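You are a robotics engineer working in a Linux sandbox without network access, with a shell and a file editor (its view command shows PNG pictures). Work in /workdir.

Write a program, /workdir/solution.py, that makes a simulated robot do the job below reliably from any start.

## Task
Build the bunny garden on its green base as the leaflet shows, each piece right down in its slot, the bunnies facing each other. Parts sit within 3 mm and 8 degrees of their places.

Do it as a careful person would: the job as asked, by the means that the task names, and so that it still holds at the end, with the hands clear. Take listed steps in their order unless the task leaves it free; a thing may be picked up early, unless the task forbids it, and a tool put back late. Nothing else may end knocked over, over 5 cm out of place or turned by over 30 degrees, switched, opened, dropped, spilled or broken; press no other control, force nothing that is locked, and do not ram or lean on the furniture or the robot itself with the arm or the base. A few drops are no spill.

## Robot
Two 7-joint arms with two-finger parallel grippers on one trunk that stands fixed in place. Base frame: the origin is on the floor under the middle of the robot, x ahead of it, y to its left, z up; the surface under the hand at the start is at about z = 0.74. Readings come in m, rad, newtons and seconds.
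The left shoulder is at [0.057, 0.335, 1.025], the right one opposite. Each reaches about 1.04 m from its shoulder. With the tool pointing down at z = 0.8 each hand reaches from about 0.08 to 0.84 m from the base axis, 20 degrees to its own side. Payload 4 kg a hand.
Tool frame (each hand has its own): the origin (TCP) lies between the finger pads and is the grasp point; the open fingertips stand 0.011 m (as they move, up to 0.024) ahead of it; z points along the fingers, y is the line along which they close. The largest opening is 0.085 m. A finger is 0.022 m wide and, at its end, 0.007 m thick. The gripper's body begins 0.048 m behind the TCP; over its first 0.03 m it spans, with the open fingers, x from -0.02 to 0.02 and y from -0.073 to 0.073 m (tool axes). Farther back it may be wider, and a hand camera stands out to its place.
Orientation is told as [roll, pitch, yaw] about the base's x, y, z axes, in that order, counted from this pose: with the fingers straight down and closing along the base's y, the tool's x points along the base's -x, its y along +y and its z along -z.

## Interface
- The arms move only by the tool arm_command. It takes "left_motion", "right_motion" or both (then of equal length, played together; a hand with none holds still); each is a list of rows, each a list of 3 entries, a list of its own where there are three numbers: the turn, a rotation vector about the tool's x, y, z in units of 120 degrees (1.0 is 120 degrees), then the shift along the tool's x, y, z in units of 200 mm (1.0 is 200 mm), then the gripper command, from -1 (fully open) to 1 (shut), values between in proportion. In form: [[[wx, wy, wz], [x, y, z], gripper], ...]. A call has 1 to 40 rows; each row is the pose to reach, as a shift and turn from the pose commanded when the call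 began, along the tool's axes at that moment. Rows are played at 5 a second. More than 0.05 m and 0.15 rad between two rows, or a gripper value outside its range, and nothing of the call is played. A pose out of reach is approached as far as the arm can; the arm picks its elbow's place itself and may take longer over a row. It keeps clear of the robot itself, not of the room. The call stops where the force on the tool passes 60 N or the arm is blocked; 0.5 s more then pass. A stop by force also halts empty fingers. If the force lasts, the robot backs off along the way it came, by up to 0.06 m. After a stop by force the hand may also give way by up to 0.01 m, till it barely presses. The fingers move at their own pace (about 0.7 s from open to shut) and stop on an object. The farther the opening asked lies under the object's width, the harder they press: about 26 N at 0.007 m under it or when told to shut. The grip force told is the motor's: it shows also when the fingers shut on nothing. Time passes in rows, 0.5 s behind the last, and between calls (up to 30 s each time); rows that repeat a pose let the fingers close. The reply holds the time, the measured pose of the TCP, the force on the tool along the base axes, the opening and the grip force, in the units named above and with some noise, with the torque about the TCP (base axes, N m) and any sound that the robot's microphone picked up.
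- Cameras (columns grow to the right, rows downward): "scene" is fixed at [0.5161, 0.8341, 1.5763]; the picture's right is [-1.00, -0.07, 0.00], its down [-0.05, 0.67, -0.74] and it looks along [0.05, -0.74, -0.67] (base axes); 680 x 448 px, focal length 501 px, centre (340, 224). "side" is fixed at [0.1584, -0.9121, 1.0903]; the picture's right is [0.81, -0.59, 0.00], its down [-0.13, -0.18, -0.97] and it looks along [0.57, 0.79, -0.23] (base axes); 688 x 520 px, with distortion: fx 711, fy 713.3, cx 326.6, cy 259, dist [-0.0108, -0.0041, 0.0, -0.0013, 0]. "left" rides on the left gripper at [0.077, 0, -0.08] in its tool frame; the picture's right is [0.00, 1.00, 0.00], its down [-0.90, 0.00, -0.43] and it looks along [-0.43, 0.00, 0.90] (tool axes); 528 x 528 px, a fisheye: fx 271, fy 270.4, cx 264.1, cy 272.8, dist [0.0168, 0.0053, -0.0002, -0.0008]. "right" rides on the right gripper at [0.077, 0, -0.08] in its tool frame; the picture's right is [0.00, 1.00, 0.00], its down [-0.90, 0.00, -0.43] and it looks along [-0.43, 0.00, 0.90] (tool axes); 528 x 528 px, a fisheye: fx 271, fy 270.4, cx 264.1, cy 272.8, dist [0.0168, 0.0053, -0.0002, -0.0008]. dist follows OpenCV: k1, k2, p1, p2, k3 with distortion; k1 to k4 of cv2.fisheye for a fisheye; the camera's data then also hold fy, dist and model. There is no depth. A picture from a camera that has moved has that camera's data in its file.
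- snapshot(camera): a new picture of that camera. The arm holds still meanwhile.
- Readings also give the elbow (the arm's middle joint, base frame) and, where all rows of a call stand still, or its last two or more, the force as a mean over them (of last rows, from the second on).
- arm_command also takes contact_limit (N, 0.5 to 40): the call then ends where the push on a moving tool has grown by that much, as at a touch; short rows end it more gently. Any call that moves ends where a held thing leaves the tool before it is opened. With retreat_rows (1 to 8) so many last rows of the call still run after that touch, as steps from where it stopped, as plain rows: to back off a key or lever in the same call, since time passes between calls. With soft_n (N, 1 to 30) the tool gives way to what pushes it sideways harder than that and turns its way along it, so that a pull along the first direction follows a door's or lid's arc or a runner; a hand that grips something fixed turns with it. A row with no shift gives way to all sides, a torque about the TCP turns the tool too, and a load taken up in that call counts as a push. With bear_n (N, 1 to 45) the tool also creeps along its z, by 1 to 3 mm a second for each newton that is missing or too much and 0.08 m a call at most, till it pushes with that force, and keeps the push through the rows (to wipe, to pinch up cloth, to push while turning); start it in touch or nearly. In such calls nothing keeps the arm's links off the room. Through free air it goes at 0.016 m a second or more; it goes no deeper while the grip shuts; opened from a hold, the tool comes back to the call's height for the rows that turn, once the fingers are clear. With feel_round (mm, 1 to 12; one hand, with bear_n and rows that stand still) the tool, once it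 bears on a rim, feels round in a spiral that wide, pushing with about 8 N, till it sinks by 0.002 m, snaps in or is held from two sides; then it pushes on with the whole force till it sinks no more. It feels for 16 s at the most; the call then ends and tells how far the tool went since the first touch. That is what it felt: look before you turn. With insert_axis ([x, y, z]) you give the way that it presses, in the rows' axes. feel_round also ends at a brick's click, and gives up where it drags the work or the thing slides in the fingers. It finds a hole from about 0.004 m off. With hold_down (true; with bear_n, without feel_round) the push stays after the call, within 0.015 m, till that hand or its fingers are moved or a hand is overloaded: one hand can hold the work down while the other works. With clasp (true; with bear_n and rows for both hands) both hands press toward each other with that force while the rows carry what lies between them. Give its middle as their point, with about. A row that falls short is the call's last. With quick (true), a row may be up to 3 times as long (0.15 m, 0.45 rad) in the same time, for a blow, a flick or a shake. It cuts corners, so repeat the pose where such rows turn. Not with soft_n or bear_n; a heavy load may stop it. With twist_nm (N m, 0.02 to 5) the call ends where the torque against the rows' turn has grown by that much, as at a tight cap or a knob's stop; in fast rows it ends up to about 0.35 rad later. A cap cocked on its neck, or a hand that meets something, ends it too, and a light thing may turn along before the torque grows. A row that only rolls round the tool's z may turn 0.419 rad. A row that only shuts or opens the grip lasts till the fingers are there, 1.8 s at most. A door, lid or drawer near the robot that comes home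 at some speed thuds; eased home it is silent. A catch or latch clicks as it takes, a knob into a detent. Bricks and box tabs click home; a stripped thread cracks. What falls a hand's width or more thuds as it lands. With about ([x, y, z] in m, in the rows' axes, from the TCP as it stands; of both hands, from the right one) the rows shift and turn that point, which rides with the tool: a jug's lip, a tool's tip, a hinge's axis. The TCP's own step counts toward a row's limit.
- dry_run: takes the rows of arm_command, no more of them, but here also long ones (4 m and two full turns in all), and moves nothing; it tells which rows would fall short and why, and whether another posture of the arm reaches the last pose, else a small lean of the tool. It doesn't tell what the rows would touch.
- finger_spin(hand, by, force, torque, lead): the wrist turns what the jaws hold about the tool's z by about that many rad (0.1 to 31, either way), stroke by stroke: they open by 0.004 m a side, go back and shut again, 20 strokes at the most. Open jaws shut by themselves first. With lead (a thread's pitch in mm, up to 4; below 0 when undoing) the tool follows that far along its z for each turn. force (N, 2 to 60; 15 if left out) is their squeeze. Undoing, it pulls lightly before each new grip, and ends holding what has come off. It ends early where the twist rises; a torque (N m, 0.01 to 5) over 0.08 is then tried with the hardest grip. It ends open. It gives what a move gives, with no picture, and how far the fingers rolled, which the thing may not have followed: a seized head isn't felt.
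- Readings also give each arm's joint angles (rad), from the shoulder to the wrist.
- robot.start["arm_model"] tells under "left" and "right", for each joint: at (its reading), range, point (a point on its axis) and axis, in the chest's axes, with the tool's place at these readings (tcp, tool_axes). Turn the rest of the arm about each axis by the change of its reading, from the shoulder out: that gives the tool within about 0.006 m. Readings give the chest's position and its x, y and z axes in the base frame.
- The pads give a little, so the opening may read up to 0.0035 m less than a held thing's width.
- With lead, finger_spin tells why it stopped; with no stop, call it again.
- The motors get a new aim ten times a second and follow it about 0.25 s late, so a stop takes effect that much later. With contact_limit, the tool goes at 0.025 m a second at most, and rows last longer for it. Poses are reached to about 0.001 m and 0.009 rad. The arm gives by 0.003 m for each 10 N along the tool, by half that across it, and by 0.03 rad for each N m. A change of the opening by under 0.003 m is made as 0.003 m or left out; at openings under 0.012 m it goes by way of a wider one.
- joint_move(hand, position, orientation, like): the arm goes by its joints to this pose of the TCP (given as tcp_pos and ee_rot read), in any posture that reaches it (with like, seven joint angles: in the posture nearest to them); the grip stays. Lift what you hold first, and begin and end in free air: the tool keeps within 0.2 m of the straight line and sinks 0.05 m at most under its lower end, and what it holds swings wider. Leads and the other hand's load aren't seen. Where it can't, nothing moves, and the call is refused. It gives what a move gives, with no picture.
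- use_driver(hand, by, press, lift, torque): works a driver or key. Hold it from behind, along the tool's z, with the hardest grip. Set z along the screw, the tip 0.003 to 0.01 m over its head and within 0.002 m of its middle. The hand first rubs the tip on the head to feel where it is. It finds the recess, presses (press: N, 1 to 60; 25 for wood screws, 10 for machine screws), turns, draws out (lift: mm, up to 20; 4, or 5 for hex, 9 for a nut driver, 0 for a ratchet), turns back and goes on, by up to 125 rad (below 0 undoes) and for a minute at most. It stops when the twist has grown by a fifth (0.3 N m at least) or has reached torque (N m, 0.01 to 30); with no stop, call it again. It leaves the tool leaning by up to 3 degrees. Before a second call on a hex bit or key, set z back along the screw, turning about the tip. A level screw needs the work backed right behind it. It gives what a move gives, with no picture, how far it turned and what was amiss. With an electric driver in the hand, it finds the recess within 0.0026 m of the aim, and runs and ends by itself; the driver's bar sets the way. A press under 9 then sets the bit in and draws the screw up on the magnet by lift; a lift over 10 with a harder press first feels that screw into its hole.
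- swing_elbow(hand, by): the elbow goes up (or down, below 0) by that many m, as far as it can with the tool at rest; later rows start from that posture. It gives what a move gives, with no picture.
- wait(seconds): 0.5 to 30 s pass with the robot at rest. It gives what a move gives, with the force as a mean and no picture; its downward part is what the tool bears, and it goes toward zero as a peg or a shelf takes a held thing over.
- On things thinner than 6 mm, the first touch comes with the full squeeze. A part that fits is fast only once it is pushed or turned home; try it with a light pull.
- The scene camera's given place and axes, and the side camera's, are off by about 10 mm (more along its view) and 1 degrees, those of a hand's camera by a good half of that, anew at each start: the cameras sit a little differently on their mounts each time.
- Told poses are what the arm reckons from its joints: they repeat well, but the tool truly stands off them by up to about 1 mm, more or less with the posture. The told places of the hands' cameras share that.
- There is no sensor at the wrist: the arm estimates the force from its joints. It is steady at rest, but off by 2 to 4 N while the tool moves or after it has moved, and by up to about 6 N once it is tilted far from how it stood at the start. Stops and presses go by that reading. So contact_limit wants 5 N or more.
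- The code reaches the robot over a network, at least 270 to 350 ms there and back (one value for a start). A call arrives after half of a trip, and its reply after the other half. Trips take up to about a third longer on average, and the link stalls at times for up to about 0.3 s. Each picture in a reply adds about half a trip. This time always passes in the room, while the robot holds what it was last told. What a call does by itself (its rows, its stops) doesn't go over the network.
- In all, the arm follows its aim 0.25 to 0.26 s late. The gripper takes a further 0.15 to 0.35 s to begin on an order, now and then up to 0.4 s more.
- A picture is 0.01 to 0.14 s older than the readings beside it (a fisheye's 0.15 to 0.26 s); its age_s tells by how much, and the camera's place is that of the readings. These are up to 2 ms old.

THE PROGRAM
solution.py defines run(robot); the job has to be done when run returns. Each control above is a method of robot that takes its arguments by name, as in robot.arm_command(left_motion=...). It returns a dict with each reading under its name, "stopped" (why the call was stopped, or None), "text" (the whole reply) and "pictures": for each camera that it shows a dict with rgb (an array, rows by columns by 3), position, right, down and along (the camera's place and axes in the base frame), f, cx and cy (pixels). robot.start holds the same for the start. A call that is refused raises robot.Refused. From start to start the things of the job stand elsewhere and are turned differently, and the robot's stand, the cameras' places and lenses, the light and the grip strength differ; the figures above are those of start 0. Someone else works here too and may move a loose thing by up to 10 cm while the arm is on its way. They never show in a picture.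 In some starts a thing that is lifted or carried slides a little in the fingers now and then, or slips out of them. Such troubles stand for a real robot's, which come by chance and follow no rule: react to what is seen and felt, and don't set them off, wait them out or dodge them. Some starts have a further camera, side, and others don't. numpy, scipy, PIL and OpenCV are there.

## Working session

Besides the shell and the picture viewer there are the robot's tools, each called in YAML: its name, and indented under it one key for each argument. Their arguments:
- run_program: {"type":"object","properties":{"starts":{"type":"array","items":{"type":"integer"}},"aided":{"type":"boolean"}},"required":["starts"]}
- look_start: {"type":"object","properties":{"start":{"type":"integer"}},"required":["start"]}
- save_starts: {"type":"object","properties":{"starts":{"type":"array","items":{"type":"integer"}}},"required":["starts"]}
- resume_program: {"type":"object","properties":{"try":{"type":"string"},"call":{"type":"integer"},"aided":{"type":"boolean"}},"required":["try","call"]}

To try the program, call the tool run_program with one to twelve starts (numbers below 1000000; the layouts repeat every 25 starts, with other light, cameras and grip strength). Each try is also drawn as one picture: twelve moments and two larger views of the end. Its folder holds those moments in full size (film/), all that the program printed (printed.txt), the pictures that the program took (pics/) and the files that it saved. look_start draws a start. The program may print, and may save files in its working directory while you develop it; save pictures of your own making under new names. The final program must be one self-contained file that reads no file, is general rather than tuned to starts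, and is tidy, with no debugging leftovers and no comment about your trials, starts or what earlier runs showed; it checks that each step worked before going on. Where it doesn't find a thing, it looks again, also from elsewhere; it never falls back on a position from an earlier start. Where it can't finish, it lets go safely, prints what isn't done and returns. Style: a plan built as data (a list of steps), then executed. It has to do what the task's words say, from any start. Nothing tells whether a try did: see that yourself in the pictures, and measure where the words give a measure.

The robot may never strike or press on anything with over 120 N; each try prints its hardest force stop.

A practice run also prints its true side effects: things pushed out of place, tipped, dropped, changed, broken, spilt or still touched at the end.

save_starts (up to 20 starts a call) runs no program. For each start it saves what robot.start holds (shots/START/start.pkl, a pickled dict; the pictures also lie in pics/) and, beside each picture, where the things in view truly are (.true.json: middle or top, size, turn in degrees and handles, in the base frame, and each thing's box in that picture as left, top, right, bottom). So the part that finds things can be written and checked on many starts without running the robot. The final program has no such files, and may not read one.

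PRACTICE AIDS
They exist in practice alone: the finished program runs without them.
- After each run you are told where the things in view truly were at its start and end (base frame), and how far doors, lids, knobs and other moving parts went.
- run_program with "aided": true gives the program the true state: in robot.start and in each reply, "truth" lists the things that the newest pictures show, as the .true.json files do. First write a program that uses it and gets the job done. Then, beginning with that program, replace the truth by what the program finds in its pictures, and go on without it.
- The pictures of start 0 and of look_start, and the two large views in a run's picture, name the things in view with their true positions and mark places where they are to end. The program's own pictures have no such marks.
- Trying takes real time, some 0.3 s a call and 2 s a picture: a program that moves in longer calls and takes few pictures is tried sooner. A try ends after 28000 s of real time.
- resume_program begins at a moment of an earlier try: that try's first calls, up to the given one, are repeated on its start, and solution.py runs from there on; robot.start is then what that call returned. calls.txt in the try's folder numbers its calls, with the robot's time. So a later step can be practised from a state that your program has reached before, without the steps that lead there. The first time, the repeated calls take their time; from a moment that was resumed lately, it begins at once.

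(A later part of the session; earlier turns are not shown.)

```bash
cd /workdir && cat src/5_planner.py | head -330
```

```text
# ---------------------------------------------------------------- reach

SIDES, OTHER_SIDE = {'right': -1, 'left': 1}, {'right': 'left', 'left': 'right'}
SHOULDER = np.array([0.06, 0.33, 1.0248])
UPPER_ARM, FOREARM, HAND_LENGTH, REACH = 0.4208, 0.3143, 0.3095, 0.729
TRAVEL_Z = TABLE_Z + 0.14


def shoulder_of(side):
    return SHOULDER * (1, SIDES[side], 1)


def wrist_of(tool):
    return tool[..., :3, 3] - HAND_LENGTH * tool[..., :3, 2]


def reach_of(side, tool):
    return np.linalg.norm(wrist_of(tool) - shoulder_of(side), axis=-1)


def forearm_of(side, wrist):
    """The way the forearm points, with the elbow high and a little outward."""
    line = wrist - shoulder_of(side)
    length = np.clip(np.linalg.norm(line, axis=-1, keepdims=True), 0.15, REACH)
    along = (UPPER_ARM ** 2 - FOREARM ** 2 + length ** 2) / (2 * length)
    way = unit(line)
    up = unit(Z - way * way[..., 2:])
    elbow = along * way + np.sqrt(UPPER_ARM ** 2 - along ** 2) * (0.94 * up + 0.34 * SIDES[side] * np.cross(up, way))
    return unit(line - elbow)


def wrist_angles(side, tool):
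    """The wrist's bend and its roll, which is 0 with the camera on the outer side."""
    forearm = forearm_of(side, wrist_of(tool))
    x, y, z = (dot(forearm, tool[..., :3, k]) for k in range(3))
    return np.arccos(np.clip(z, -1, 1)), np.arctan2(-y, x)


def strain(side, tool):
    """The cost of holding the tool at a pose; endless where the arm can't."""
    reach, (bend, roll) = reach_of(side, tool), wrist_angles(side, tool)
    fine = (reach < REACH) & (reach > 0.33) & (bend > 0.45) & (bend < 1.95) & (np.abs(roll) < 2.55) & (tool[..., 2, 2] < -0.2)
    cost = 1.5 * ramp(reach, 0.69, REACH) ** 2 + 1.5 * ramp(np.abs(roll), 1.5, 2.55) ** 2 + 1.5 * ramp(bend, 0.9, 0.45) ** 2
    return np.where(fine, cost + ramp(bend, 1.7, 1.95), np.inf)


def within_reach(side, tool, reach=REACH):
    """The pose, leaned about the TCP as far as the arm needs."""
    for _ in range(3):
        excess = reach_of(side, tool) - reach
        if excess > 0:
            axis = np.cross(unit(wrist_of(tool) - shoulder_of(side)), tool[:3, 2])
            tool = turned(tool, -axis * excess / HAND_LENGTH / (axis @ axis), tool[:3, 3])
    return tool


def leaning_tool(position, heading, lean, roll=0.0):
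    """A tool that points down, leaned toward a heading; with no roll the camera is on that side."""
    return pose(position, spin(Z * heading) @ spin(-Y * lean) @ np.diag([1.0, -1, -1]) @ spin(Z * roll))


def sampled(path, step, angle):
    """Poses along a path (a function of 0 to 1) that lie no farther apart than this."""
    count = 1
    while True:
        poses = [path(share) for share in np.linspace(0, 1, count + 1)]
        excess = max(max(np.array(apart(a, b)) / (step, angle)) for a, b in zip(poses, poses[1:]))
        if excess <= 1 or count > 150:
            return poses[1:]
        count = int(np.ceil(count * min(excess, 8)))


def lowest_point(tool, load):
    """The height of the lowest point of the hand and of its load, a thing in the tool frame."""
    corners = hand_shape(20).corners
    return carry(tool, corners if load is None else np.vstack([corners, carry(load.pose, load.shape.corners)]))[:, 2].min()


def raised(side, tool, load=None):
    """The pose straight above at which the hand passes over everything."""
    for _ in range(3):
        tool = within_reach(side, shifted(tool, max(TRAVEL_Z - lowest_point(tool, load), 0) * Z))
    return tool


def crossing(side, start, end, load):
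    """A path between two raised poses that keeps the wrist's roll within its range."""
    rolls = [wrist_angles(side, tool)[1] for tool in (start, end)]

    def path(share):
        wrist = wrist_of(start) + share * (wrist_of(end) - wrist_of(start))
        z = unit(start[:3, 2] + share * (end[:3, 2] - start[:3, 2]))
        y = unit(np.cross(z, forearm_of(side, wrist)))
        tool = pose(wrist + HAND_LENGTH * z, np.c_[np.cross(y, z), y, z] @ spin(Z * np.interp(share, (0, 1), rolls)))
        return raised(side, tool, load)

    return path


# ---------------------------------------------------------------- grasps

@dataclass(eq=False)
class Grasp:
    tool: np.ndarray
    width: float
    cost: float


def spots(*entries):
    """Grip spots (along, height, cost) and their mirror images."""
    return [(side * along, height, cost) for along, height, cost in entries for side in ((1, -1) if along else (1,))]


# Closing axis, width, spots, and how far the fingertips go past a spot; None sets the pads' lowest corner on it.
WALL_GRIPS = [(Y, 6, spots((0, 55, 0), (0, 63, 0.4), (15, 48, 0.1), (22, 40, 0.2), (28, 42, 0.6), (30, 30, 0.6)), (11,))]
TREE_GRIPS = [(Y, 6, spots((0, 96, 0), (19, 78, 0.1), (25, 76, 0.3), (24, 60, 0.3), (31, 70, 0.8)), (11,))]
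BUNNY_GRIPS = [(Y, 28, spots((0, 4, 0), (0, 3, 0.2)), (None,)),
               (X, 44, spots((0, 4, 0.4), (4, 4, 0.5), (7, 4, 1)), (None,))]
GRIPS = {
    'door': WALL_GRIPS, 'window': WALL_GRIPS, 'green tree': TREE_GRIPS, 'pink tree': TREE_GRIPS,
    'black bunny': BUNNY_GRIPS, 'beige bunny': BUNNY_GRIPS,
    'fence': [(Y, 6, spots((0, 40, 0), (21, 40, 0.2), (38, 38, 0.5), (0, 47, 0.5), (21, 47, 0.7), (46, 44, 1), (51, 40, 1.3)), (9,))],
    'roof': [(X, 12, spots((0, 1.5, 0), (14, 1.5, 0.4)), (None,)), (Y, 66, spots((0, 3, 2)), (8,))],
    'carrot': [(Y, 18, spots((0, 29, 0), (3.5, 30, 0.8)), (11, 7, 5))],
    'egg': [(Y, 25.8, spots((0, 27, 0), (3.5, 28, 0.8)), (10, 7))],
}
# Closing axis, width and spot (along, height) at which a flat piece that lies on its face is taken by its edges.
WALL_EDGES = [(X, 64, (0, height)) for height in (12, 26, 40)]
EDGES = {
    'door': WALL_EDGES, 'window': WALL_EDGES,
    'green tree': [(X, 40, (0, 4)), (X, 69, (0, 68))], 'pink tree': [(X, 30, (0, 4)), (X, 69, (0, 68))],
    'fence': [(Z, 58, (along, 29)) for along in range(-42, 43, 21)],
}
# Width and middle of the strips between the base's front edge and its two pockets.
WEBS = [(15, (68, -77.5)), (40, (-50, -65))]
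PAD, PRESS_GAP = 11 * MM, 40 * MM


def pinches(tip, ahead, axis, width, cost):
    """The two grasps that bring the fingertips to a point and close along an axis."""
    position = tip - fingertip(width * MM) * ahead
    return [Grasp(pose(position, np.c_[np.cross(y, ahead), y, ahead]), width * MM, cost) for y in (axis, -axis)]


@lru_cache(maxsize=None)
def grasps_of(kind):
    """The grasps of a piece: tool poses in its frame that leave room for the piece itself."""
    grasps = []
    for axis, width, places, depths in GRIPS[kind]:
        hand = hand_shape(round(width + 3))
        for lean, (along, height, cost), depth in product(np.arange(-120, 121, 7.5) * DEG, places, depths):
            ahead = spin(axis * lean) @ -Z
            tip = (along * np.cross(axis, Z) + height * Z) * MM
            if depth is None:
                tip += PAD * (np.abs(np.sin(lean)) * Z + ahead * (1, 1, 0))
            else:
                tip, cost = tip + depth * MM * ahead, cost + 0.12 * (depths[0] - depth)
            grasps += [grasp for grasp in pinches(tip, ahead, axis, width, cost + lean ** 2 * (3 if kind in BUNNIES else 0.8))
                       if hand.nearest(carry(inverse(grasp.tool), SHAPES[kind].cloud), 2 * MM) > MM]
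    return grasps


def edge_grasps_of(kind):
    return [grasp for (axis, width, (along, height)), lean in product(EDGES.get(kind, ()), np.arange(-24, 25, 8) * DEG)
            for grasp in pinches(np.array([along, 2.4, height]) * MM - PAD * abs(np.sin(lean)) * Y, spin(axis * lean) @ Y,
                                 axis, width, 1 + 20 * lean ** 2 + (0.03 * height if axis is X else 1.2 - 0.028 * abs(along)))]


def presses():
    """Tool poses in a bunny's frame at which the fingertips bear on the ledges at both ends of its plinth."""
    poses = []
    for lean, along in product(np.arange(-45, 46, 7.5) * DEG, (0, -3, 3)):
        ahead, across = spin(X * lean) @ -Z, spin(X * lean) @ Y
        tip = np.array([-0.5, along, 12]) * MM + np.sign(lean) * PAD * across * (1, 0.6, 1)
        poses += pinches(tip, ahead, X, PRESS_GAP / MM, 2 * lean ** 2 + 0.1 * abs(along))
    return poses


def by_edges(kind, grasp):
    return kind in FLAT and grasp.width > 10 * MM


def leanings(place, most):
    """Poses, with their costs, to which a flat piece may be leaned in the play of its slot."""
    return [(place @ pose((0, 0, 0), spin(X * lean * DEG)), 0.4 * abs(lean) + 0.08 * lean ** 2)
            for lean in range(-most, most + 1, 2)]


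def seat_goals(kind, place):
    return leanings(place, 4 if kind in FLAT and kind != 'pink tree' else 0)


def fingers_rise(tool, width, things):
    """How much higher a tool has to stay so that its fingertips don't touch down."""
    tips = carry(tool, hand_shape(round(width / MM)).corners[:32])
    return max((support_height(tips, things) - tips[:, 2]).max() + 0.8 * MM, 0)


def symmetries(kind):
    """Turns about its upright axis after which a piece looks the same."""
    count = 24 if kind in ROUND else 1 if kind in BUNNIES else 2
    return np.array([flat_pose(0, 0, 0, 2 * np.pi * k / count) for k in range(count)])


AMPLE, LEAST = 10 * MM, 1.5 * MM
FIELD_CORNER, FIELD_SIZE = np.array([-70, 0, -215]), np.array([185, 95, 252])


@lru_cache(maxsize=None)
def hand_field(gap_mm):
    """The distance from the hand in tenths of a millimetre, on a millimetre grid over one half of it."""
    field = np.full(FIELD_SIZE, 100, np.int8)
    for solid in hand_shape(gap_mm).solids:
        low, high = (np.clip((solid.middle + sign * (solid.half + AMPLE)) / MM - FIELD_CORNER, 1 - Y, FIELD_SIZE - 1)
                     for sign in (-1, 1))
        box = tuple(slice(int(a), int(b)) for a, b in zip(low, high))
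        x, y, z = (np.float32(cells + corner) for cells, corner in zip(np.ogrid[box], FIELD_CORNER))
        distance = reduce(np.maximum, (a * x + b * y + c * z + d / MM for a, b, c, d in solid.planes))
        field[box] = np.minimum(field[box], np.clip(10 * distance, -100, 100))
    return field


class Obstacles:
    """Tells how much room a hand has among the things; a board may be nearer, the leaflet not so near."""

    def __init__(self, things):
        self.fixtures = [thing for thing in things if thing.kind in FIXTURES]
        self.clouds = [(thing.middle, thing.shape.radius, 3 if thing.kind in FIXTURES else 1,
                        carry(thing.pose, thing.shape.wires if thing.kind in FIXTURES else thing.shape.cloud))
                       for thing in things if thing.kind != 'leaflet']

    def room(self, tools, gap):
        hand, field = hand_shape(round(gap / MM)), hand_field(round(gap / MM))
        turns, places = tools[:, :3, :3], tools[:, None, :3, 3]
        wires = (hand.wires @ turns.swapaxes(1, 2) + places).reshape(-1, 3)
        room = min(AMPLE, 3 * (wires[:, 2].min() - TABLE_Z))
        for thing in self.fixtures:
            scale = 0.5 if thing.kind == 'leaflet' else 3
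            near = wires if thing.kind == 'leaflet' else wires[wires[:, 2] < TABLE_Z + BASE_HEIGHT + AMPLE]
            if room > 0 and len(near):
                room = scale * thing.shape.nearest(carry(inverse(thing.pose), near), room / scale)
        low = wires[wires[:, 2] < max(TRAVEL_Z, wires[:, 2].min() + MM)]
        for middle, radius, scale, points in self.clouds:
            if room > 0 and dot(low - middle, low - middle).min() < (radius + 2 * AMPLE) ** 2:
                local = ((points - places) @ turns).reshape(-1, 3) / MM
                local[:, 1] = np.abs(local[:, 1])
                cells = np.ravel_multi_index((local - FIELD_CORNER + 0.5).astype(int).T, FIELD_SIZE, mode='clip')
                room = min(room, scale * 0.1 * MM * field.take(cells).min())
        return room

    def cost(self, tools, gap):
        room = self.room(np.array(tools), gap)
        return 5 * (1 - room / AMPLE) ** 3 if room > LEAST else np.inf


@dataclass(eq=False)
class Contact:
    """Where a hand takes or leaves a piece, and the way by which its open fingers come or go."""
    place: np.ndarray
    tool: np.ndarray
    opening: float
    away: np.ndarray
    cost: float


STAND_OFF, HANDOVER_MARGIN = 35 * MM, 6 * MM
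DETOUR, EASY, HOPELESS = 3.0, 7.0, 30.0
# The heights over its seat at which a piece enters a narrow place, and the pieces that it rides on.
GATES = dict.fromkeys(GRIPS, (SLOT_DEPTH,)) | {'roof': (8.5 * MM,), 'pink tree': (113 * MM, 57.5 * MM, SLOT_DEPTH)}
RIDES_ON = {'roof': ('door', 'window'), 'pink tree': ('green tree',)}
PICK_MARGINS, DROP_MARGINS = ((6 * MM, 0), (3.5 * MM, 0.7)), ((4.5 * MM, 0), (3 * MM, 0.3))


class Ends:
    """The ways in which the grasps of a piece can take it, or leave it, at some poses (pose, cost)."""

    def __init__(self, kind, options, things, leaving):
        self.kind, self.things, self.leaving, self.obstacles = kind, things, leaving, Obstacles(things)
        self.margins = DROP_MARGINS if leaving else PICK_MARGINS
        self.poses = np.array([place @ turn for place, _ in options for turn in symmetries(kind)])
        self.costs = np.repeat([cost for _, cost in options], len(symmetries(kind)))
        self.tried = {}

    def estimates(self, side, grasps, moved=np.eye(4)):
        """Costs for each grasp and pose, as far as they can be told without a look at the obstacles."""
        tools = (moved @ self.poses)[None] @ np.array([grasp.tool for grasp in grasps])[:, None]
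        costs = strain(side, tools) + self.costs + 6 * tools[..., 2, 1] ** 2
        if self.leaving:
            tools[..., 2, 3] += GATES[self.kind][0] + 6 * MM
            costs[reach_of(side, tools) > REACH] = np.inf
        return costs

    def at(self, grasp, index):
        """The tool's pose, lifted where the fingertips would touch down first, its cost, and that of the room there."""
        if (grasp, index) not in self.tried:
            tool = self.poses[index] @ grasp.tool
            rise = fingers_rise(tool, grasp.width, self.things)
            tool, most = shifted(tool, rise * Z), 8 * MM if self.leaving else 1.7 * MM
            tight = self.obstacles.cost([tool], grasp.width + 2 * self.margins[-1][0]) if rise < most else np.inf
            self.tried[grasp, index] = tool, 0.8 * rise / most, tight
        return self.tried[grasp, index]

    def contact(self, side, grasp, place, tool, cost):
        """The best opening and way in or out, counting the upright part of the way with the piece in the hand."""
        cost += self.obstacles.cost(np.linspace(tool, raised(side, tool, Thing(self.kind, inverse(grasp.tool))), 12), grasp.width) / 2
        best = Contact(place, tool, grasp.width, Z, np.inf)
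        for (margin, extra), away in product(self.margins, (-tool[:3, 2], Z)):
            if cost + extra + 0.1 < best.cost:
                if self.kind in FLAT and not self.leaving and tilt_of(place) < 7 * DEG:
                    margin += abs(place[2, 1]) * (grasp.tool[2, 3] - 10 * MM)
                outside = within_reach(side, shifted(tool, STAND_OFF * away))
                tools = [*np.linspace(tool, outside, 6), *np.linspace(outside, raised(side, outside), 8)[1:]]
                total = cost + extra + self.obstacles.cost(tools, grasp.width + 2 * margin)
                best = Contact(place, tool, grasp.width + 2 * margin, away, total) if total < best.cost else best
        return best

    def floor(self, grasp, estimates, limit):
        """A cost that no contact with this grasp stays under."""
        for index in np.argsort(estimates):
            if estimates[index] >= limit - 0.2:
                break
            limit = min(limit, estimates[index] + sum(self.at(grasp, index)[1:]))
        return limit

    def best(self, side, grasp, estimates, limit):
        """The cheapest contact for a grasp under a limit of cost."""
        best = None
        for index in np.argsort(estimates):
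```

```bash
cd /workdir && cat src/5_planner.py | tail -n +331
```

```text
            if estimates[index] >= limit:
                break
            tool, cost, tight = self.at(grasp, index)
            if estimates[index] + cost + tight < limit:
                contact = self.contact(side, grasp, self.poses[index], tool, estimates[index] + cost)
                if contact.cost < limit:
                    best, limit = contact, contact.cost - 0.2
        return best


@dataclass(eq=False)
class Transfer:
    side: str
    piece: Thing
    grasp: Grasp
    pick: Contact
    drop: Contact = None

    @property
    def cost(self):
        return self.grasp.cost + self.pick.cost + (self.drop.cost if self.drop else 0)


def plan_transfer(piece, goals, things, limit):
    """The cheapest way to move a piece to one of the goals (pose, cost) with one grasp, if there is any."""
    if not goals:
        return None
    others = [thing for thing in things if thing is not piece]
    grasps = grasps_of(piece.kind)
    sources = leanings(piece.pose, 6 if piece.kind in FLAT and tilt_of(piece.pose) < 5 * DEG else 0)
    picks, drops = Ends(piece.kind, sources, others, False), Ends(piece.kind, goals, others, True)
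    options = [(grasp.cost + first.min() + second.min(), side, grasp, first, second) for side in SIDES
               for grasp, first, second in zip(grasps, picks.estimates(side, grasps), drops.estimates(side, grasps))]
    best = None
    for estimate, side, grasp, first, second in sorted(options, key=lambda option: option[0]):
        if estimate >= limit:
            break
        floor = drops.floor(grasp, second, limit - grasp.cost - first.min())
        pick = picks.best(side, grasp, first, limit - grasp.cost - floor - 0.01)
        drop = pick and drops.best(side, grasp, second, limit - grasp.cost - pick.cost)
        if drop:
            best = Transfer(side, piece, grasp, pick, drop)
            limit = best.cost - 0.2
    return best


def plan_drop(side, grasp, kind, goals, things):
    """The cheapest way to leave a piece that a hand already holds."""
    drops = goals and Ends(kind, goals, things, True)
    return drops.best(side, grasp, drops.estimates(side, [grasp])[0], HOPELESS) if drops else None


def ranked(ends, grasps, sides=SIDES):
    """Estimated cost, side, grasp and the estimates for each pose, the cheapest first."""
    options = [(grasp.cost + row.min(), side, grasp, row) for side in sides for grasp, row in zip(grasps, ends.estimates(side, grasps))]
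    return sorted(options, key=lambda option: option[0])


def cheapest(ends, grasps, limit, enough):
    """The side, grasp and contact of least cost under a limit, if any; the search ends at one that is cheap enough."""
    best = None
    for estimate, side, grasp, row in ranked(ends, grasps):
        if estimate >= limit or limit < enough:
            break
        contact = ends.best(side, grasp, row, limit - grasp.cost)
        if contact:
            best, limit = (side, grasp, contact), grasp.cost + contact.cost - 0.2
    return best


def plan_press(place, things, tools):
    """The side and the tool pose for pressing a bunny down, if any; tools are the present poses of the arms on offer."""
    obstacles, options = Obstacles(things), []
    for side, press in product(tools, presses()):
        tool = place @ press.tool
        cost = press.cost + strain(side, tool) + apart(tool, tools[side])[1]
        if cost < np.inf:
            outside = within_reach(side, shifted(tool, 1.3 * STAND_OFF * Z))
            way = [*np.linspace(tool, outside, 8), *np.linspace(outside, raised(side, outside), 8)]
            options.append((cost + obstacles.cost(way, press.width + 8 * MM), side, tool))
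    cost, side, tool = min(options, key=lambda option: option[0], default=(np.inf, None, None))
    return (side, tool) if cost < np.inf else None


def hands_apart(first, second):
    """The room between two hands on one piece, while either comes or goes with open fingers."""
    if np.linalg.norm(carry(first.tool, -0.13 * Z) - carry(second.tool, -0.13 * Z)) < 0.1:
        return 0
    hands = [hand_shape(round((grasp.width + 2 * HANDOVER_MARGIN) / MM)) for grasp in (first, second)]
    steps = [pose(back * Z) @ inverse(first.tool) @ second.tool @ pose(-out * Z) for back, out in ((0, 0), (0.02, 0), (0, 0.02))]
    return min(min(hands[0].nearest(carry(step, hands[1].wires), AMPLE), hands[1].nearest(carry(inverse(step), hands[0].wires), AMPLE))
               for step in steps)


class Relay:
    """Plans how one hand passes a piece to the other in the air, so that it can go to one of the goals."""

    def __init__(self, kind, goals, things, spots):
        self.kind, self.things, self.drops, self.known = kind, things, Ends(kind, goals, things, True), {}
        self.takers = {side: ranked(self.drops, grasps_of(kind), [side]) for side in SIDES}
        self.places = np.array([pose(np.r_[spot[:2], TRAVEL_Z + 0.07] - turn @ SHAPES[kind].middle, turn)
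                                for spot in spots for turn in Rotation.random(1500, random_state=0).as_matrix()])

    def drop_cost(self, side, grasp, row):
        if (side, grasp) not in self.known:
            drop = self.drops.best(side, grasp, row, HOPELESS)
            self.known[side, grasp] = grasp.cost + drop.cost if drop else np.inf
        return self.known[side, grasp]

    def effort(self, side, grasp):
        tools = self.places @ grasp.tool
        return strain(side, tools) + 4 * (1 + tools[:, 2, 2]) ** 2

    def meeting(self, giver, held, limit=HOPELESS):
        """The cost, the piece's pose and the other hand's grasp of the best handover from this grasp, if there is any."""
        best, giving = None, self.effort(giver, held)
        for estimate, taker, grasp, row in self.takers[OTHER_SIDE[giver]]:
            if estimate >= limit or best and limit < EASY:
                break
            cost = self.drop_cost(taker, grasp, row) if held.tool[:3, 2] @ grasp.tool[:3, 2] < 0.8 else np.inf
            room = hands_apart(held, grasp) / AMPLE if cost < limit else 0
            costs = cost + 10 * (1 - room) + giving + self.effort(taker, grasp) if room > 0.4 else []
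            for index in [index for index in np.argsort(costs)[:40] if costs[index] < limit]:
                first, second = skeleton(giver, self.places[index] @ held.tool), skeleton(taker, self.places[index] @ grasp.tool)
                gap = cKDTree(first[:-2]).query(second[:-2])[0].min()
                total = costs[index] + 6 * ramp(gap, 0.3, 0.2) + 10 * ramp(SIDES[giver] * (second - first)[-5, 1], -0.25, 0)
                if gap > 0.2 and total < limit:
                    best, limit = (total, self.places[index], grasp), total - 0.2
        return best

    def pick(self, piece):
        """A cheap way to get the piece into a hand from which the other can take it, if there is any."""
        picks, best, limit = Ends(self.kind, [(piece.pose, 0)], self.things, False), None, HOPELESS
        for estimate, side, grasp, row in ranked(picks, grasps_of(self.kind) + edge_grasps_of(self.kind)):
            if estimate >= limit - EASY:
                break
            contact = picks.best(side, grasp, row, limit - grasp.cost)
            meeting = contact and self.meeting(side, grasp, limit - grasp.cost - contact.cost)
            if meeting:
                best, limit = Transfer(side, piece, grasp, contact), grasp.cost + contact.cost + meeting[0] - 1
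        return best


def free_spots(things, area, count):
    """Points on the table or the tray with room all round, within easy reach."""
    points = np.insert(GRID[area > 0.06][::7], 2, TABLE_Z, axis=1)
    points[:, 2] = support_height(points, things)
    taken = np.vstack([carry(thing.pose, thing.shape.cloud) for thing in things if thing.kind != 'tray'])
    room = cKDTree(taken[:, :2]).query(points[:, :2])[0]
    for step in circle(0, 0, 0.035, 8):
        room[support_height(points + np.r_[step, 0], things) != points[:, 2]] = 0
    costs = np.hypot(points[:, 0] - 0.6, 0.5 * (np.abs(points[:, 1]) - 0.15)) + 4 * np.maximum(0.08 - room, 0)
    chosen = []
    for point in points[room > 0.04][np.argsort(costs[room > 0.04])]:
        if len(chosen) < count and all(np.linalg.norm(point - other) > 0.09 for other in chosen):
            chosen.append(point)
    return chosen


def settled(kind, rotation):
    """The nearest rotation at which a piece rests on a level top."""
    shape = SHAPES[kind]
    faces = ConvexHull(shape.corners - shape.cloud.mean(0)).equations
    face = faces[np.argmax(faces[:, 3] - (faces[:, :3] @ rotation[2] > -0.8))]
    return spin(turn_between(rotation @ face[:3], -Z)) @ rotation


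def resting_places(kind, things, area, rotation=None):
    """Poses at which a piece can be set down meanwhile: upright, or lying much as with this rotation."""
    if kind in FLAT and rotation is None:
        slots = [rack.pose @ slot for rack in things if rack.kind == 'rack'
                 for owner, slot in RACK_SLOTS if owner in (kind, 'fence')]
        return [slot for slot in slots if all(apart(slot, thing.pose)[0] > 0.02 for thing in things if thing.kind in FLAT)]
    yaws = [0] if kind in ROUND and rotation is None else np.arange(0, 360, 30) * DEG
    rotation = np.eye(3) if rotation is None or rotation[2, 2] == 1 else settled(kind, rotation)
    low = (SHAPES[kind].corners @ rotation[2]).min()
    return [pose(spot - low * Z, spin(Z * yaw) @ rotation) for spot in free_spots(things, area, 4) for yaw in yaws]


def by_way_of(kind, rests, goals, things):
    """The rests as goals, each with the cost of going on from there."""
    if not rests or not goals:
        return []
    grasps, drops, costed = grasps_of(kind), Ends(kind, goals, things, True), []
    later = {side: drops.estimates(side, grasps) for side in SIDES}

    @lru_cache(maxsize=None)
    def onward(side, index):
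        drop = drops.best(side, grasps[index], later[side][index], HOPELESS - DETOUR)
        return grasps[index].cost + drop.cost if drop else np.inf

    for rest in rests:
        picks, best = Ends(kind, [(rest, 0)], things, False), np.inf
        limit = min([HOPELESS - DETOUR] + [cost + 2 for _, cost in costed])
        options = [(grasps[index].cost + row.min() + later[side][index].min(), side, index, row)
                   for side in SIDES for index, row in enumerate(picks.estimates(side, grasps))]
        for estimate, side, index, row in sorted(options, key=lambda option: option[0]):
            if estimate >= limit:
                break
            room = limit - estimate + row.min()
            if picks.floor(grasps[index], row, room) < room:
                pick = picks.best(side, grasps[index], row, limit - onward(side, index))
                if pick:
                    best = pick.cost + onward(side, index)
                    limit = best - 1
        costed += [(rest, DETOUR + best)] if best < np.inf else []
    return costed


# ---------------------------------------------------------------- where the base should lie

def hardship(place, seats, order, fixtures, limit):
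    """For each seat in turn, by how much it is hard to fill with the base at a pose; ends where their sum is past a limit."""
    excess = np.zeros(len(seats))
    built = [Thing(kind, place @ seat) for kind, seat in seats]
    for index in order:
        kind, things = built[index].kind, [Thing('base', place), *fixtures, *built[:index]]
        best = cheapest(Ends(kind, seat_goals(kind, built[index].pose), things, True), grasps_of(kind), 2 * EASY, EASY - 2)
        excess[index] = max((best[1].cost + best[2].cost if best else 2 * EASY) - EASY + 1.5, 0)
        if excess.sum() >= limit:
            break
    return excess


def plan_haul(base, goal, things):
    """The cheapest way to pinch the base and slide it to a pose, if nothing is in its way."""
    others = [thing for thing in things if thing is not base]
    around = np.vstack([carry(thing.pose, thing.shape.cloud) for thing in others
                        if support_height(thing.middle[None], [base])[0] == TABLE_Z])
    obstacles, best = Obstacles(others), None
    least = min(base.shape.nearest(carry(inverse(base.pose), around), AMPLE), 8 * MM)
    for (width, middle), lean in product(WEBS, (0, -12 * DEG, 12 * DEG)):
        tip = np.r_[middle, 12] * MM + PAD * abs(np.sin(lean)) * Z
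        for grasp, side in product(pinches(tip, spin(Y * lean) @ -Z, Y, width, 20 * lean ** 2), SIDES):
            path = np.array([blend(base.pose @ grasp.tool, goal @ grasp.tool, share) for share in np.linspace(0, 1, 6)])
            cost = strain(side, path).max()
            if cost + grasp.cost < (best.cost if best else EASY) and all(
                    base.shape.nearest(carry(grasp.tool @ inverse(tool), around), AMPLE) > least - MM for tool in path):
                ways = [step for end in path[[0, -1]] for step in np.linspace(end, raised(side, end), 8)]
                cost += obstacles.cost([*path, *ways], grasp.width + 10 * MM)
                if cost + grasp.cost < (best.cost if best else EASY):
                    best = Transfer(side, base, grasp, Contact(base.pose, path[0], grasp.width + 10 * MM, Z, cost),
                                    Contact(goal, path[-1], grasp.width + 10 * MM, Z, 0))
    return best


def ease_base(base, origin, seats, open_seats, things):
    """A haul that brings all open seats within reach and keeps the base near its origin; None if it lies well enough."""
    fixtures = [thing for thing in things if thing.kind in FIXTURES[1:]]
    excess = hardship(base.pose, seats, open_seats, fixtures, np.inf)
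    order, best, limit = sorted(open_seats, key=lambda index: -excess[index]), None, excess.sum() - 2
    log('hardship', np.round(excess, 1))  # DEV
    shifts = [(-0.04, 0), (-0.03, -0.025), (-0.03, 0.025), (-0.02, 0), (0, -0.03), (0, 0.03), (0, 0)]
    for turn, shift in product((0, -10, 10, -20, 20), shifts):
        goal = flat_pose(*origin[:2, 3] + shift, base.pose[2, 3], yaw_of(origin) + turn * DEG)
        haul = plan_haul(base, goal, things) if limit > 0 else None
        total = hardship(goal, seats, order, fixtures, limit).sum() if haul else np.inf
        if total < limit:
            best, limit = haul, total - 0.6
    return best


# ---------------------------------------------------------------- a second view

CAMERA, BEST_SIGHT = np.array([0.077, 0, -0.08]), unit(np.array([-0.27, 0, 1]))


def skeleton(side, tool):
    """Points along an arm from its shoulder to its hand; the last five begin at the wrist."""
    wrist = wrist_of(tool)
    elbow = wrist - FOREARM * forearm_of(side, wrist)
    return np.vstack([np.linspace(shoulder_of(side), elbow, 8), np.linspace(elbow, wrist, 7), np.linspace(wrist, carry(tool, -0.1 * Z), 5)])


def viewpoint(side, start, worker, tools, held, gripper, things, reachable):
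    """The pose from which a free hand best sees what the worker's own camera can't tell of the piece in its gripper."""
    own, options = unit(held.middle - carry(gripper.pose, CAMERA)), []
    headings = np.arange(-30, 151, 15) * DEG * -SIDES[side]
    for heading, distance, lean, roll in product(headings, (0.17, 0.22, 0.28), (15, 30, 45), range(-120, 181, 60)):
        position = held.middle - distance * np.array([np.cos(heading), np.sin(heading), 0])
        view = raised(side, leaning_tool(position, heading, lean * DEG, roll * DEG))
        sight = held.middle - carry(view, CAMERA)
        aside = np.arccos(unit(sight) @ view[:3, :3] @ BEST_SIGHT)
        slant = (unit(sight) @ own) ** 2 if held.kind in ROUND + BUNNIES else -abs(unit(sight * (X + Y)) @ gripper.pose[:3, 1])
        options.append((0.5 * strain(side, view) + 8 * aside ** 2 + 12 * np.linalg.norm(sight) + 6 * slant
                        + 20 * (unit(sight)[2] + 0.55) ** 2, view))
    hand, obstacles, best, least = hand_shape(85), Obstacles(things), None, np.inf
    busy = cKDTree(np.vstack([skeleton(worker, tool) for tool in tools]))
    points = carry(held.pose, held.shape.cloud[::len(held.shape.cloud) // 60])
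    for cost, view in sorted(options, key=lambda option: option[0]):
        if cost >= least:
            break
        cost += 8 * np.mean(cast(carry(view, CAMERA), points, [*things, gripper])[0] > 0)
        path = [crossing(side, start, view, None)(share) for share in (0.6, 0.8, 1)] if cost < least else []
        if path and all(busy.query(skeleton(side, step))[0].min() > 0.17
                        and all(hand.nearest(carry(inverse(tool) @ step, hand.wires), 0.04) > 0.03 for tool in tools) for step in path):
            cost += obstacles.cost(path, 0.085)
            best, least = (view, cost - 0.2) if cost < least and reachable(view) else (best, least)
    return best
```

```bash
cd /workdir && cat src/6_arms.py dev/tail.py dev/x_drop.py dev/sum.sh dev/lg.sh dev/seg.sh; ls runs
```

```text
# ---------------------------------------------------------------- the arms

OPEN, SHUT = 0.085, 0.0
TOUCH, GUARD = 6.0, 10.0
HOME_POSTURE = [-0.4, 0.1, 0.0, 1.8, 0.0, 1.25, 0.35]


class Mishap(Exception):
    """Something did not go as planned."""


class Doubt(Mishap):
    """A thing is not seen where it is thought to be."""


class Arm:
    """One arm with its gripper and camera; aim is the pose last commanded, load a thing in the tool frame."""

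    def __init__(self, robot, side):
        self.robot, self.side, self.reading = robot, side, robot.start
        self.aim, self.opening = self.tool, OPEN
        self.tool_in_camera = inverse(told_camera(robot.start['pictures'][side])) @ self.tool
        self.mount, self.load, self.width = np.eye(4), None, 0.0
        self.home = leaning_tool((0.42, 0.47 * SIDES[side], 1.03), 0, 0)

    @property
    def tool(self):
        rotation = Rotation.from_euler('xyz', self.reading[f'{self.side}_ee_rot']).as_matrix()
        return pose(self.reading[f'{self.side}_tcp_pos'], rotation @ np.diag([-1.0, 1, -1]))

    @property
    def gap(self):
        return self.reading[f'{self.side}_finger_gap']

    @property
    def grasp(self):
        return Grasp(inverse(self.load.pose), self.width, 0)

    @property
    def held(self):
        """The load, if any, as a list of things in the base frame."""
        return [Thing(self.load.kind, self.tool @ self.load.pose)] if self.load else []

    def rows(self, poses):
        steps = [inverse(self.aim) @ tool for tool in poses]
        grip = float(np.clip(1 - 2 * self.opening / OPEN, -1, 1))
        return {f'{self.side}_motion': [[(spin_of(step[:3, :3]) / (120 * DEG)).tolist(), (step[:3, 3] / 0.2).tolist(), grip]
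                                        for step in steps]}

    def command(self, control, **arguments):
        try:
            self.reading = control(**arguments)
        except self.robot.Refused as refusal:
            raise Mishap(f'the robot refused a move: {refusal}') from refusal
        if self.load and (self.gap < 1.5 * MM or 'left the tool' in (self.reading['stopped'] or '')):
            kind, self.load, self.aim = self.load.kind, None, self.tool
            raise Mishap(f'the {kind} slipped out of the fingers')
        if self.load and abs(self.gap - self.width) > 4.5 * MM:
            self.width, self.aim = self.gap, self.tool
            raise Mishap(f'the {self.load.kind} turned in the fingers')

    def play(self, poses, **options):
        """Moves through the poses, and tells whether the last was reached."""
        for first in range(0, len(poses), 40):
            part = poses[first:first + 40]
            self.command(self.robot.arm_command, **self.rows(part), **options)
            distance, angle = apart(self.tool, part[-1])
            if self.reading['stopped'] or distance > 5 * MM or angle > 3 * DEG:
                self.aim = self.tool
                return False
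            self.aim = part[-1]
        return True

    def aim_for(self, target):
        """The pose to command so that the measured pose comes to the target."""
        return target @ inverse(self.tool) @ self.aim

    def line(self, target, step=0.012, **options):
        start, end = self.aim, self.aim_for(target)
        return self.play(sampled(lambda share: within_reach(self.side, blend(start, end, share), 0.733), step, 0.07), **options)

    def settle(self, target, points):
        """Comes to a near pose from above, anew till these points in the tool frame stand where they should."""
        for _ in range(4):
            end = self.aim_for(target)
            above = turned(shifted(end, 3 * MM * Z), DEG * Z, end[:3, 3])
            self.play(sampled(partial(blend, self.aim, above), 0.008, 0.07) + [end, end])
            errors = carry(self.tool, points) - carry(target, points)
            log('     settle', np.round(np.abs(errors).max(0) / MM, 1))  # DEV
            if np.hypot(errors[:, 0], errors[:, 1]).max() < 0.65 * MM:
                break

    def rise(self):
        if lowest_point(self.aim, self.load) < TRAVEL_Z - 3 * MM:
            self.line(raised(self.side, self.tool, self.load), 0.022)

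    def unwind(self):
        """Goes home by the joints, into the posture that the planning counts on."""
        if self.tool[2, 3] < 0.95:
            self.line(within_reach(self.side, shifted(self.tool, (0.98 - self.tool[2, 3]) * Z)), 0.022)
        self.command(self.robot.joint_move, hand=self.side, position=self.home[:3, 3].tolist(), orientation=[0, 0, np.pi],
                     like=HOME_POSTURE)
        self.aim = self.tool

    def way_to(self, target):
        end = raised(self.side, target, self.load)
        return sampled(crossing(self.side, self.aim, end, self.load), 0.045, 0.14) + [end]

    def can_travel(self, target):
        with suppress(self.robot.Refused):
            return 'fall short' not in self.robot.dry_run(**self.rows(self.way_to(target)[-40:]))['text']
        return False

    def travel(self, target, opening=None):
        """Goes up, and across to the raised pose over the target."""
        self.rise()
        self.opening = self.opening if opening is None else opening
        if not self.play(self.way_to(target)) and not self.play(self.way_to(target)):
            if not self.load:
                self.unwind()
            if self.load or not self.play(self.way_to(target)):
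                raise Mishap('an arm could not go its way')

    def lower(self, target):
        """Comes down among the things, feeling for any touch."""
        if not (self.line(target, 0.005, contact_limit=GUARD) or self.line(target, 0.005, contact_limit=TOUCH)):
            raise Mishap('a hand met something on its way down')

    def grip(self, opening):
        self.opening = opening
        self.play([self.aim] * 2)

    def park(self):
        if apart(self.aim, self.home)[0] > 0.02:
            self.travel(self.home)

    def look(self):
        picture = self.robot.snapshot(camera=self.side)['pictures'][self.side]
        return Shot(picture, told_camera(picture) @ self.tool_in_camera, self.gap, self.mount)


# ================= development only
import pickle, time, os
LOG, NOW, TRUTH, METAS, CALLS = [None], [0.0], [[]], [], [0]
NAMES = {'garden base':'base','picket fence':'fence','hutch door wall':'door','hutch window wall':'window','hutch roof':'roof','green tree half':'green tree','pink tree half':'pink tree','wooden carrot':'carrot','black garden bunny':'black bunny','beige garden bunny':'beige bunny'}
np.set_printoptions(precision=3, suppress=True, linewidth=200)
def log(*a):
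    if LOG[0]: LOG[0].write('%4d %5.0f ' % (CALLS[0], NOW[0]) + ' '.join(map(str, a)).replace('np.float64', '').replace('np.float32', '') + '\n'); LOG[0].flush()
def start_log(robot):
    LOG[0] = open('log.txt', 'w'); meta = open('meta.pkl', 'wb')
    command, snapshot = robot.arm_command, robot.snapshot
    for side in SIDES:
        if side not in robot.start.setdefault('pictures', {}):
            r = snapshot(camera=side); robot.start['pictures'][side] = r['pictures'][side]
            robot.start.update({k: v for k, v in r.items() if k.startswith(side)})
    def arm_command(**k):
        r = command(**k); NOW[0] = r['t']; CALLS[0] += 1
        extra = [l for l in r['text'].split('\n') if l and not l.startswith(('t:', 'left_', 'right_', 'chest', 'truth', 'left joints allow', 'right joints allow'))]
        side = 'left' if 'left_motion' in k else 'right'
        if extra and (not r['stopped'] or 'force on the tool changed' not in r['stopped']): log('   ~', side, str(extra)[:260])
        elif extra: log('   ~ touch', r[side + '_contact_force'])
        return r
    def snap(**k):
        r = snapshot(**k); TRUTH[0] = r.get('truth') or []; CALLS[0] += 1
        return r
    robot.arm_command, robot.snapshot = arm_command, snap
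    look, play = Arm.look, Arm.play
    def looked(self):
        s = look(self); b = BUILDER[0]
        pickle.dump(dict(call=CALLS[0], side=self.side, lens={k: v for k, v in s.lens.items() if k != 'rgb'}, tool=s.tool, gap=self.gap, mount=self.mount,
                         load=self.load and (self.load.kind, self.load.pose), truth=TRUTH[0], things=[(t.kind, t.pose) for t in b.scene.things], q=self.reading[self.side + '_joint angles']), meta); meta.flush()
        return s
    def played(self, poses, **k):
        ok = play(self, poses, **k)
        if not ok and 'contact_limit' not in k: log('   ~ short', self.side, np.round((self.tool - poses[-1])[:3, 3] / MM, 1), round(apart(self.tool, poses[-1])[1] / DEG, 1), self.reading[self.side + '_joint angles'], np.round(wrist_angles(self.side, poses[-1]), 2), round(reach_of(self.side, poses[-1]), 3))
        return ok
    Arm.look, Arm.play = looked, played
    init = Builder.__init__
    def inited(self, *a): BUILDER[0] = self; init(self, *a)
    Builder.__init__ = inited
BUILDER = [None]
def true_things(truth):
    out = []
    for t in (truth.get('things', []) if isinstance(truth, dict) else truth):
        if t.get('name') in NAMES: out.append((NAMES[t['name']], np.array(t['centre']), t['yaw'], t.get('tilt', 0)))
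    return out
def versus(kind, place):
    m = Thing(kind, place).middle; c = [t for t in true_things(TRUTH[0]) if t[0] == kind]
    if not c: return ''
    t = min(c, key=lambda t: np.linalg.norm(t[1] - m)); per = 360 if kind in BUNNIES + ('base',) else 180
    return '| vs truth %s y%.0f t%.0f/%d' % (np.round((m - t[1]) / MM, 1), 0 if kind in ROUND else (yaw_of(place) / DEG - t[2] + per / 2) % per - per / 2, tilt_of(place) / DEG, t[3])
def in_hand(arm, shot, fit):
    p = inverse(shot.tool) @ fit.pose
    return '%s %s' % (np.round((p - arm.load.pose)[:3, 3] / MM, 1), np.round(spin_of(p[:3, :3] @ arm.load.pose[:3, :3].T) / DEG, 1))
def describe(x):
    if isinstance(x, Transfer):
        d = x.drop or x.pick; g = x.grasp.tool; tip = g[:3, 3] + fingertip(x.grasp.width) * g[:3, 2]
        return '%s cost %.1f w%.0f tip %s lean %.0f | pick %s q %s r %.3f | drop %.1f q %s r %.3f' % (x.side, x.cost, x.grasp.width / MM, np.round(tip / MM), np.arccos(-g[2, 2]) / DEG, describe(x.pick), np.round(wrist_angles(x.side, x.pick.tool), 1), reach_of(x.side, x.pick.tool), d.cost, np.round(wrist_angles(x.side, d.tool), 1), reach_of(x.side, d.tool))
    return '%.1f at %s tilt %.0f open %.0f %s' % (x.cost, np.round(x.place[:3, 3], 3), tilt_of(x.place) / DEG, x.opening / MM, 'up' if x.away is Z else 'back')
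def log_scene(b):
    log('scene lacks', {k: b.scene.lacking(k) for k in COUNTS if b.scene.lacking(k)}, 'seated', ''.join('X' if b.seated(s) else '.' for s in b.plan))


MOST_LOOKS, MOST_MOVES = 200, 8
def print(*a): pass
def run(robot):
    start_log(robot)
    rng = np.random.default_rng(int(abs(robot.start['left_tcp_pos'][0]) * 1e4) + int(time.time()) % 1000)
    b = Builder(robot, make_plan()); left, dropped = [None], set()
    pick, play = Builder.pick, Arm.play
    def picked(self, t):
        left[0] = int(rng.choice([rng.integers(1, 14), rng.integers(14, 55), rng.integers(14, 55)])) if self.step.name not in dropped and rng.random() < 0.8 else None
        if left[0] and t.piece.kind in ('fence', 'carrot') and rng.random() < 0.35: left[0] = None
        dropped.add(self.step.name); pick(self, t)
    def played(self, poses, **k):
        if self.load and left[0] is not None:
            if len(poses) >= left[0]:
                n, left[0] = left[0], None
                if not play(self, poses[:n], **k): return False
                kind, z = self.load.kind, lowest_point(self.tool, self.load); self.load = None
                self.opening = self.width + 6 * MM; play(self, [self.aim] * 6); self.opening = 0; play(self, [self.aim] * 2)
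                log('DROPPED', kind, np.round(self.tool[:2, 3], 3), 'from %.0f' % ((z - TABLE_Z) / MM), 'gap', round(self.gap / MM, 1))
                if self.gap > 2 * MM: self.grip(OPEN)
                raise Mishap(f'the {kind} was dropped')
            left[0] -= len(poses)
        return play(self, poses, **k)
    Builder.pick, Arm.play = picked, played
    for _ in range(4):
        b.build()
        if not b.undone(): break
        log('GIVEUP', b.step.name)
        if b.arm.load: b.attempt('letting go', b.lay_down)
        b.plan.remove(b.undone()[0]); b.surveys = min(b.surveys, MOST_SURVEYS - 1); b.place_base = lambda: True
    b.finish()
#!/bin/bash
# per run: touches per piece, mishaps, slides
for r in "$@"; do echo "== $r $(tail -1 /workdir/runs/$r/log.txt | awk '{print $2}')s"; awk '/ DROP /{name=$4" "$5; sub(/ [0-9.]+$/,"",name); if(!(name in n)){order[++k]=name; n[name]=0}; d[name]++} /~ touch/{n[name]++} END{for(i=1;i<=k;i++) if(n[order[i]]>0||d[order[i]]>1) printf "%s:%dd%dt ", order[i], d[order[i]], n[order[i]]; print ""}' /workdir/runs/$r/log.txt; grep "MISHAP\|~ left\|~ right\|~ short\|SHIFT\|HAND" /workdir/runs/$r/log.txt | grep -v "joints allow" | cut -c1-${W:-130} | uniq -f2 -c | cut -c6-; done
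#!/bin/bash
# lg.sh run from to [extra grep -v pattern]
cut -c1-${W:-210} /workdir/runs/$1/log.txt | grep -v "joints allow" | awk -v a=$2 -v b=$3 '$1>=a && $1<=b' | grep -v "${4:-zzzz}"
#!/bin/bash
# seg.sh run pattern [n] : log from the n-th PICK matching pattern till the next PICK
awk -v p="PICK $2" -v n=${3:-1} '/ PICK /{on=0} index($0,p){k++; if(k==n) on=1} on' /workdir/runs/$1/log.txt | grep -v "shot\|refit\|board\|doubt \[\]\|settle\|joints allow" | cut -c1-${W:-150} | uniq -f2
002_start1
004_start1
005_start1
006_start1
007_start1
008_start2
008_start3
008_start5
009_start3
009_start4
010_start5
011_start3
011_start4
011_start5
011_start9
012_start3
012_start4
012_start5
012_start9
013_start9
014_start9
015_start0
015_start1
015_start11
015_start2
015_start20
015_start23
016_start2
016_start23
017_start10
017_start20
017_start6
017_start7
017_start8
```

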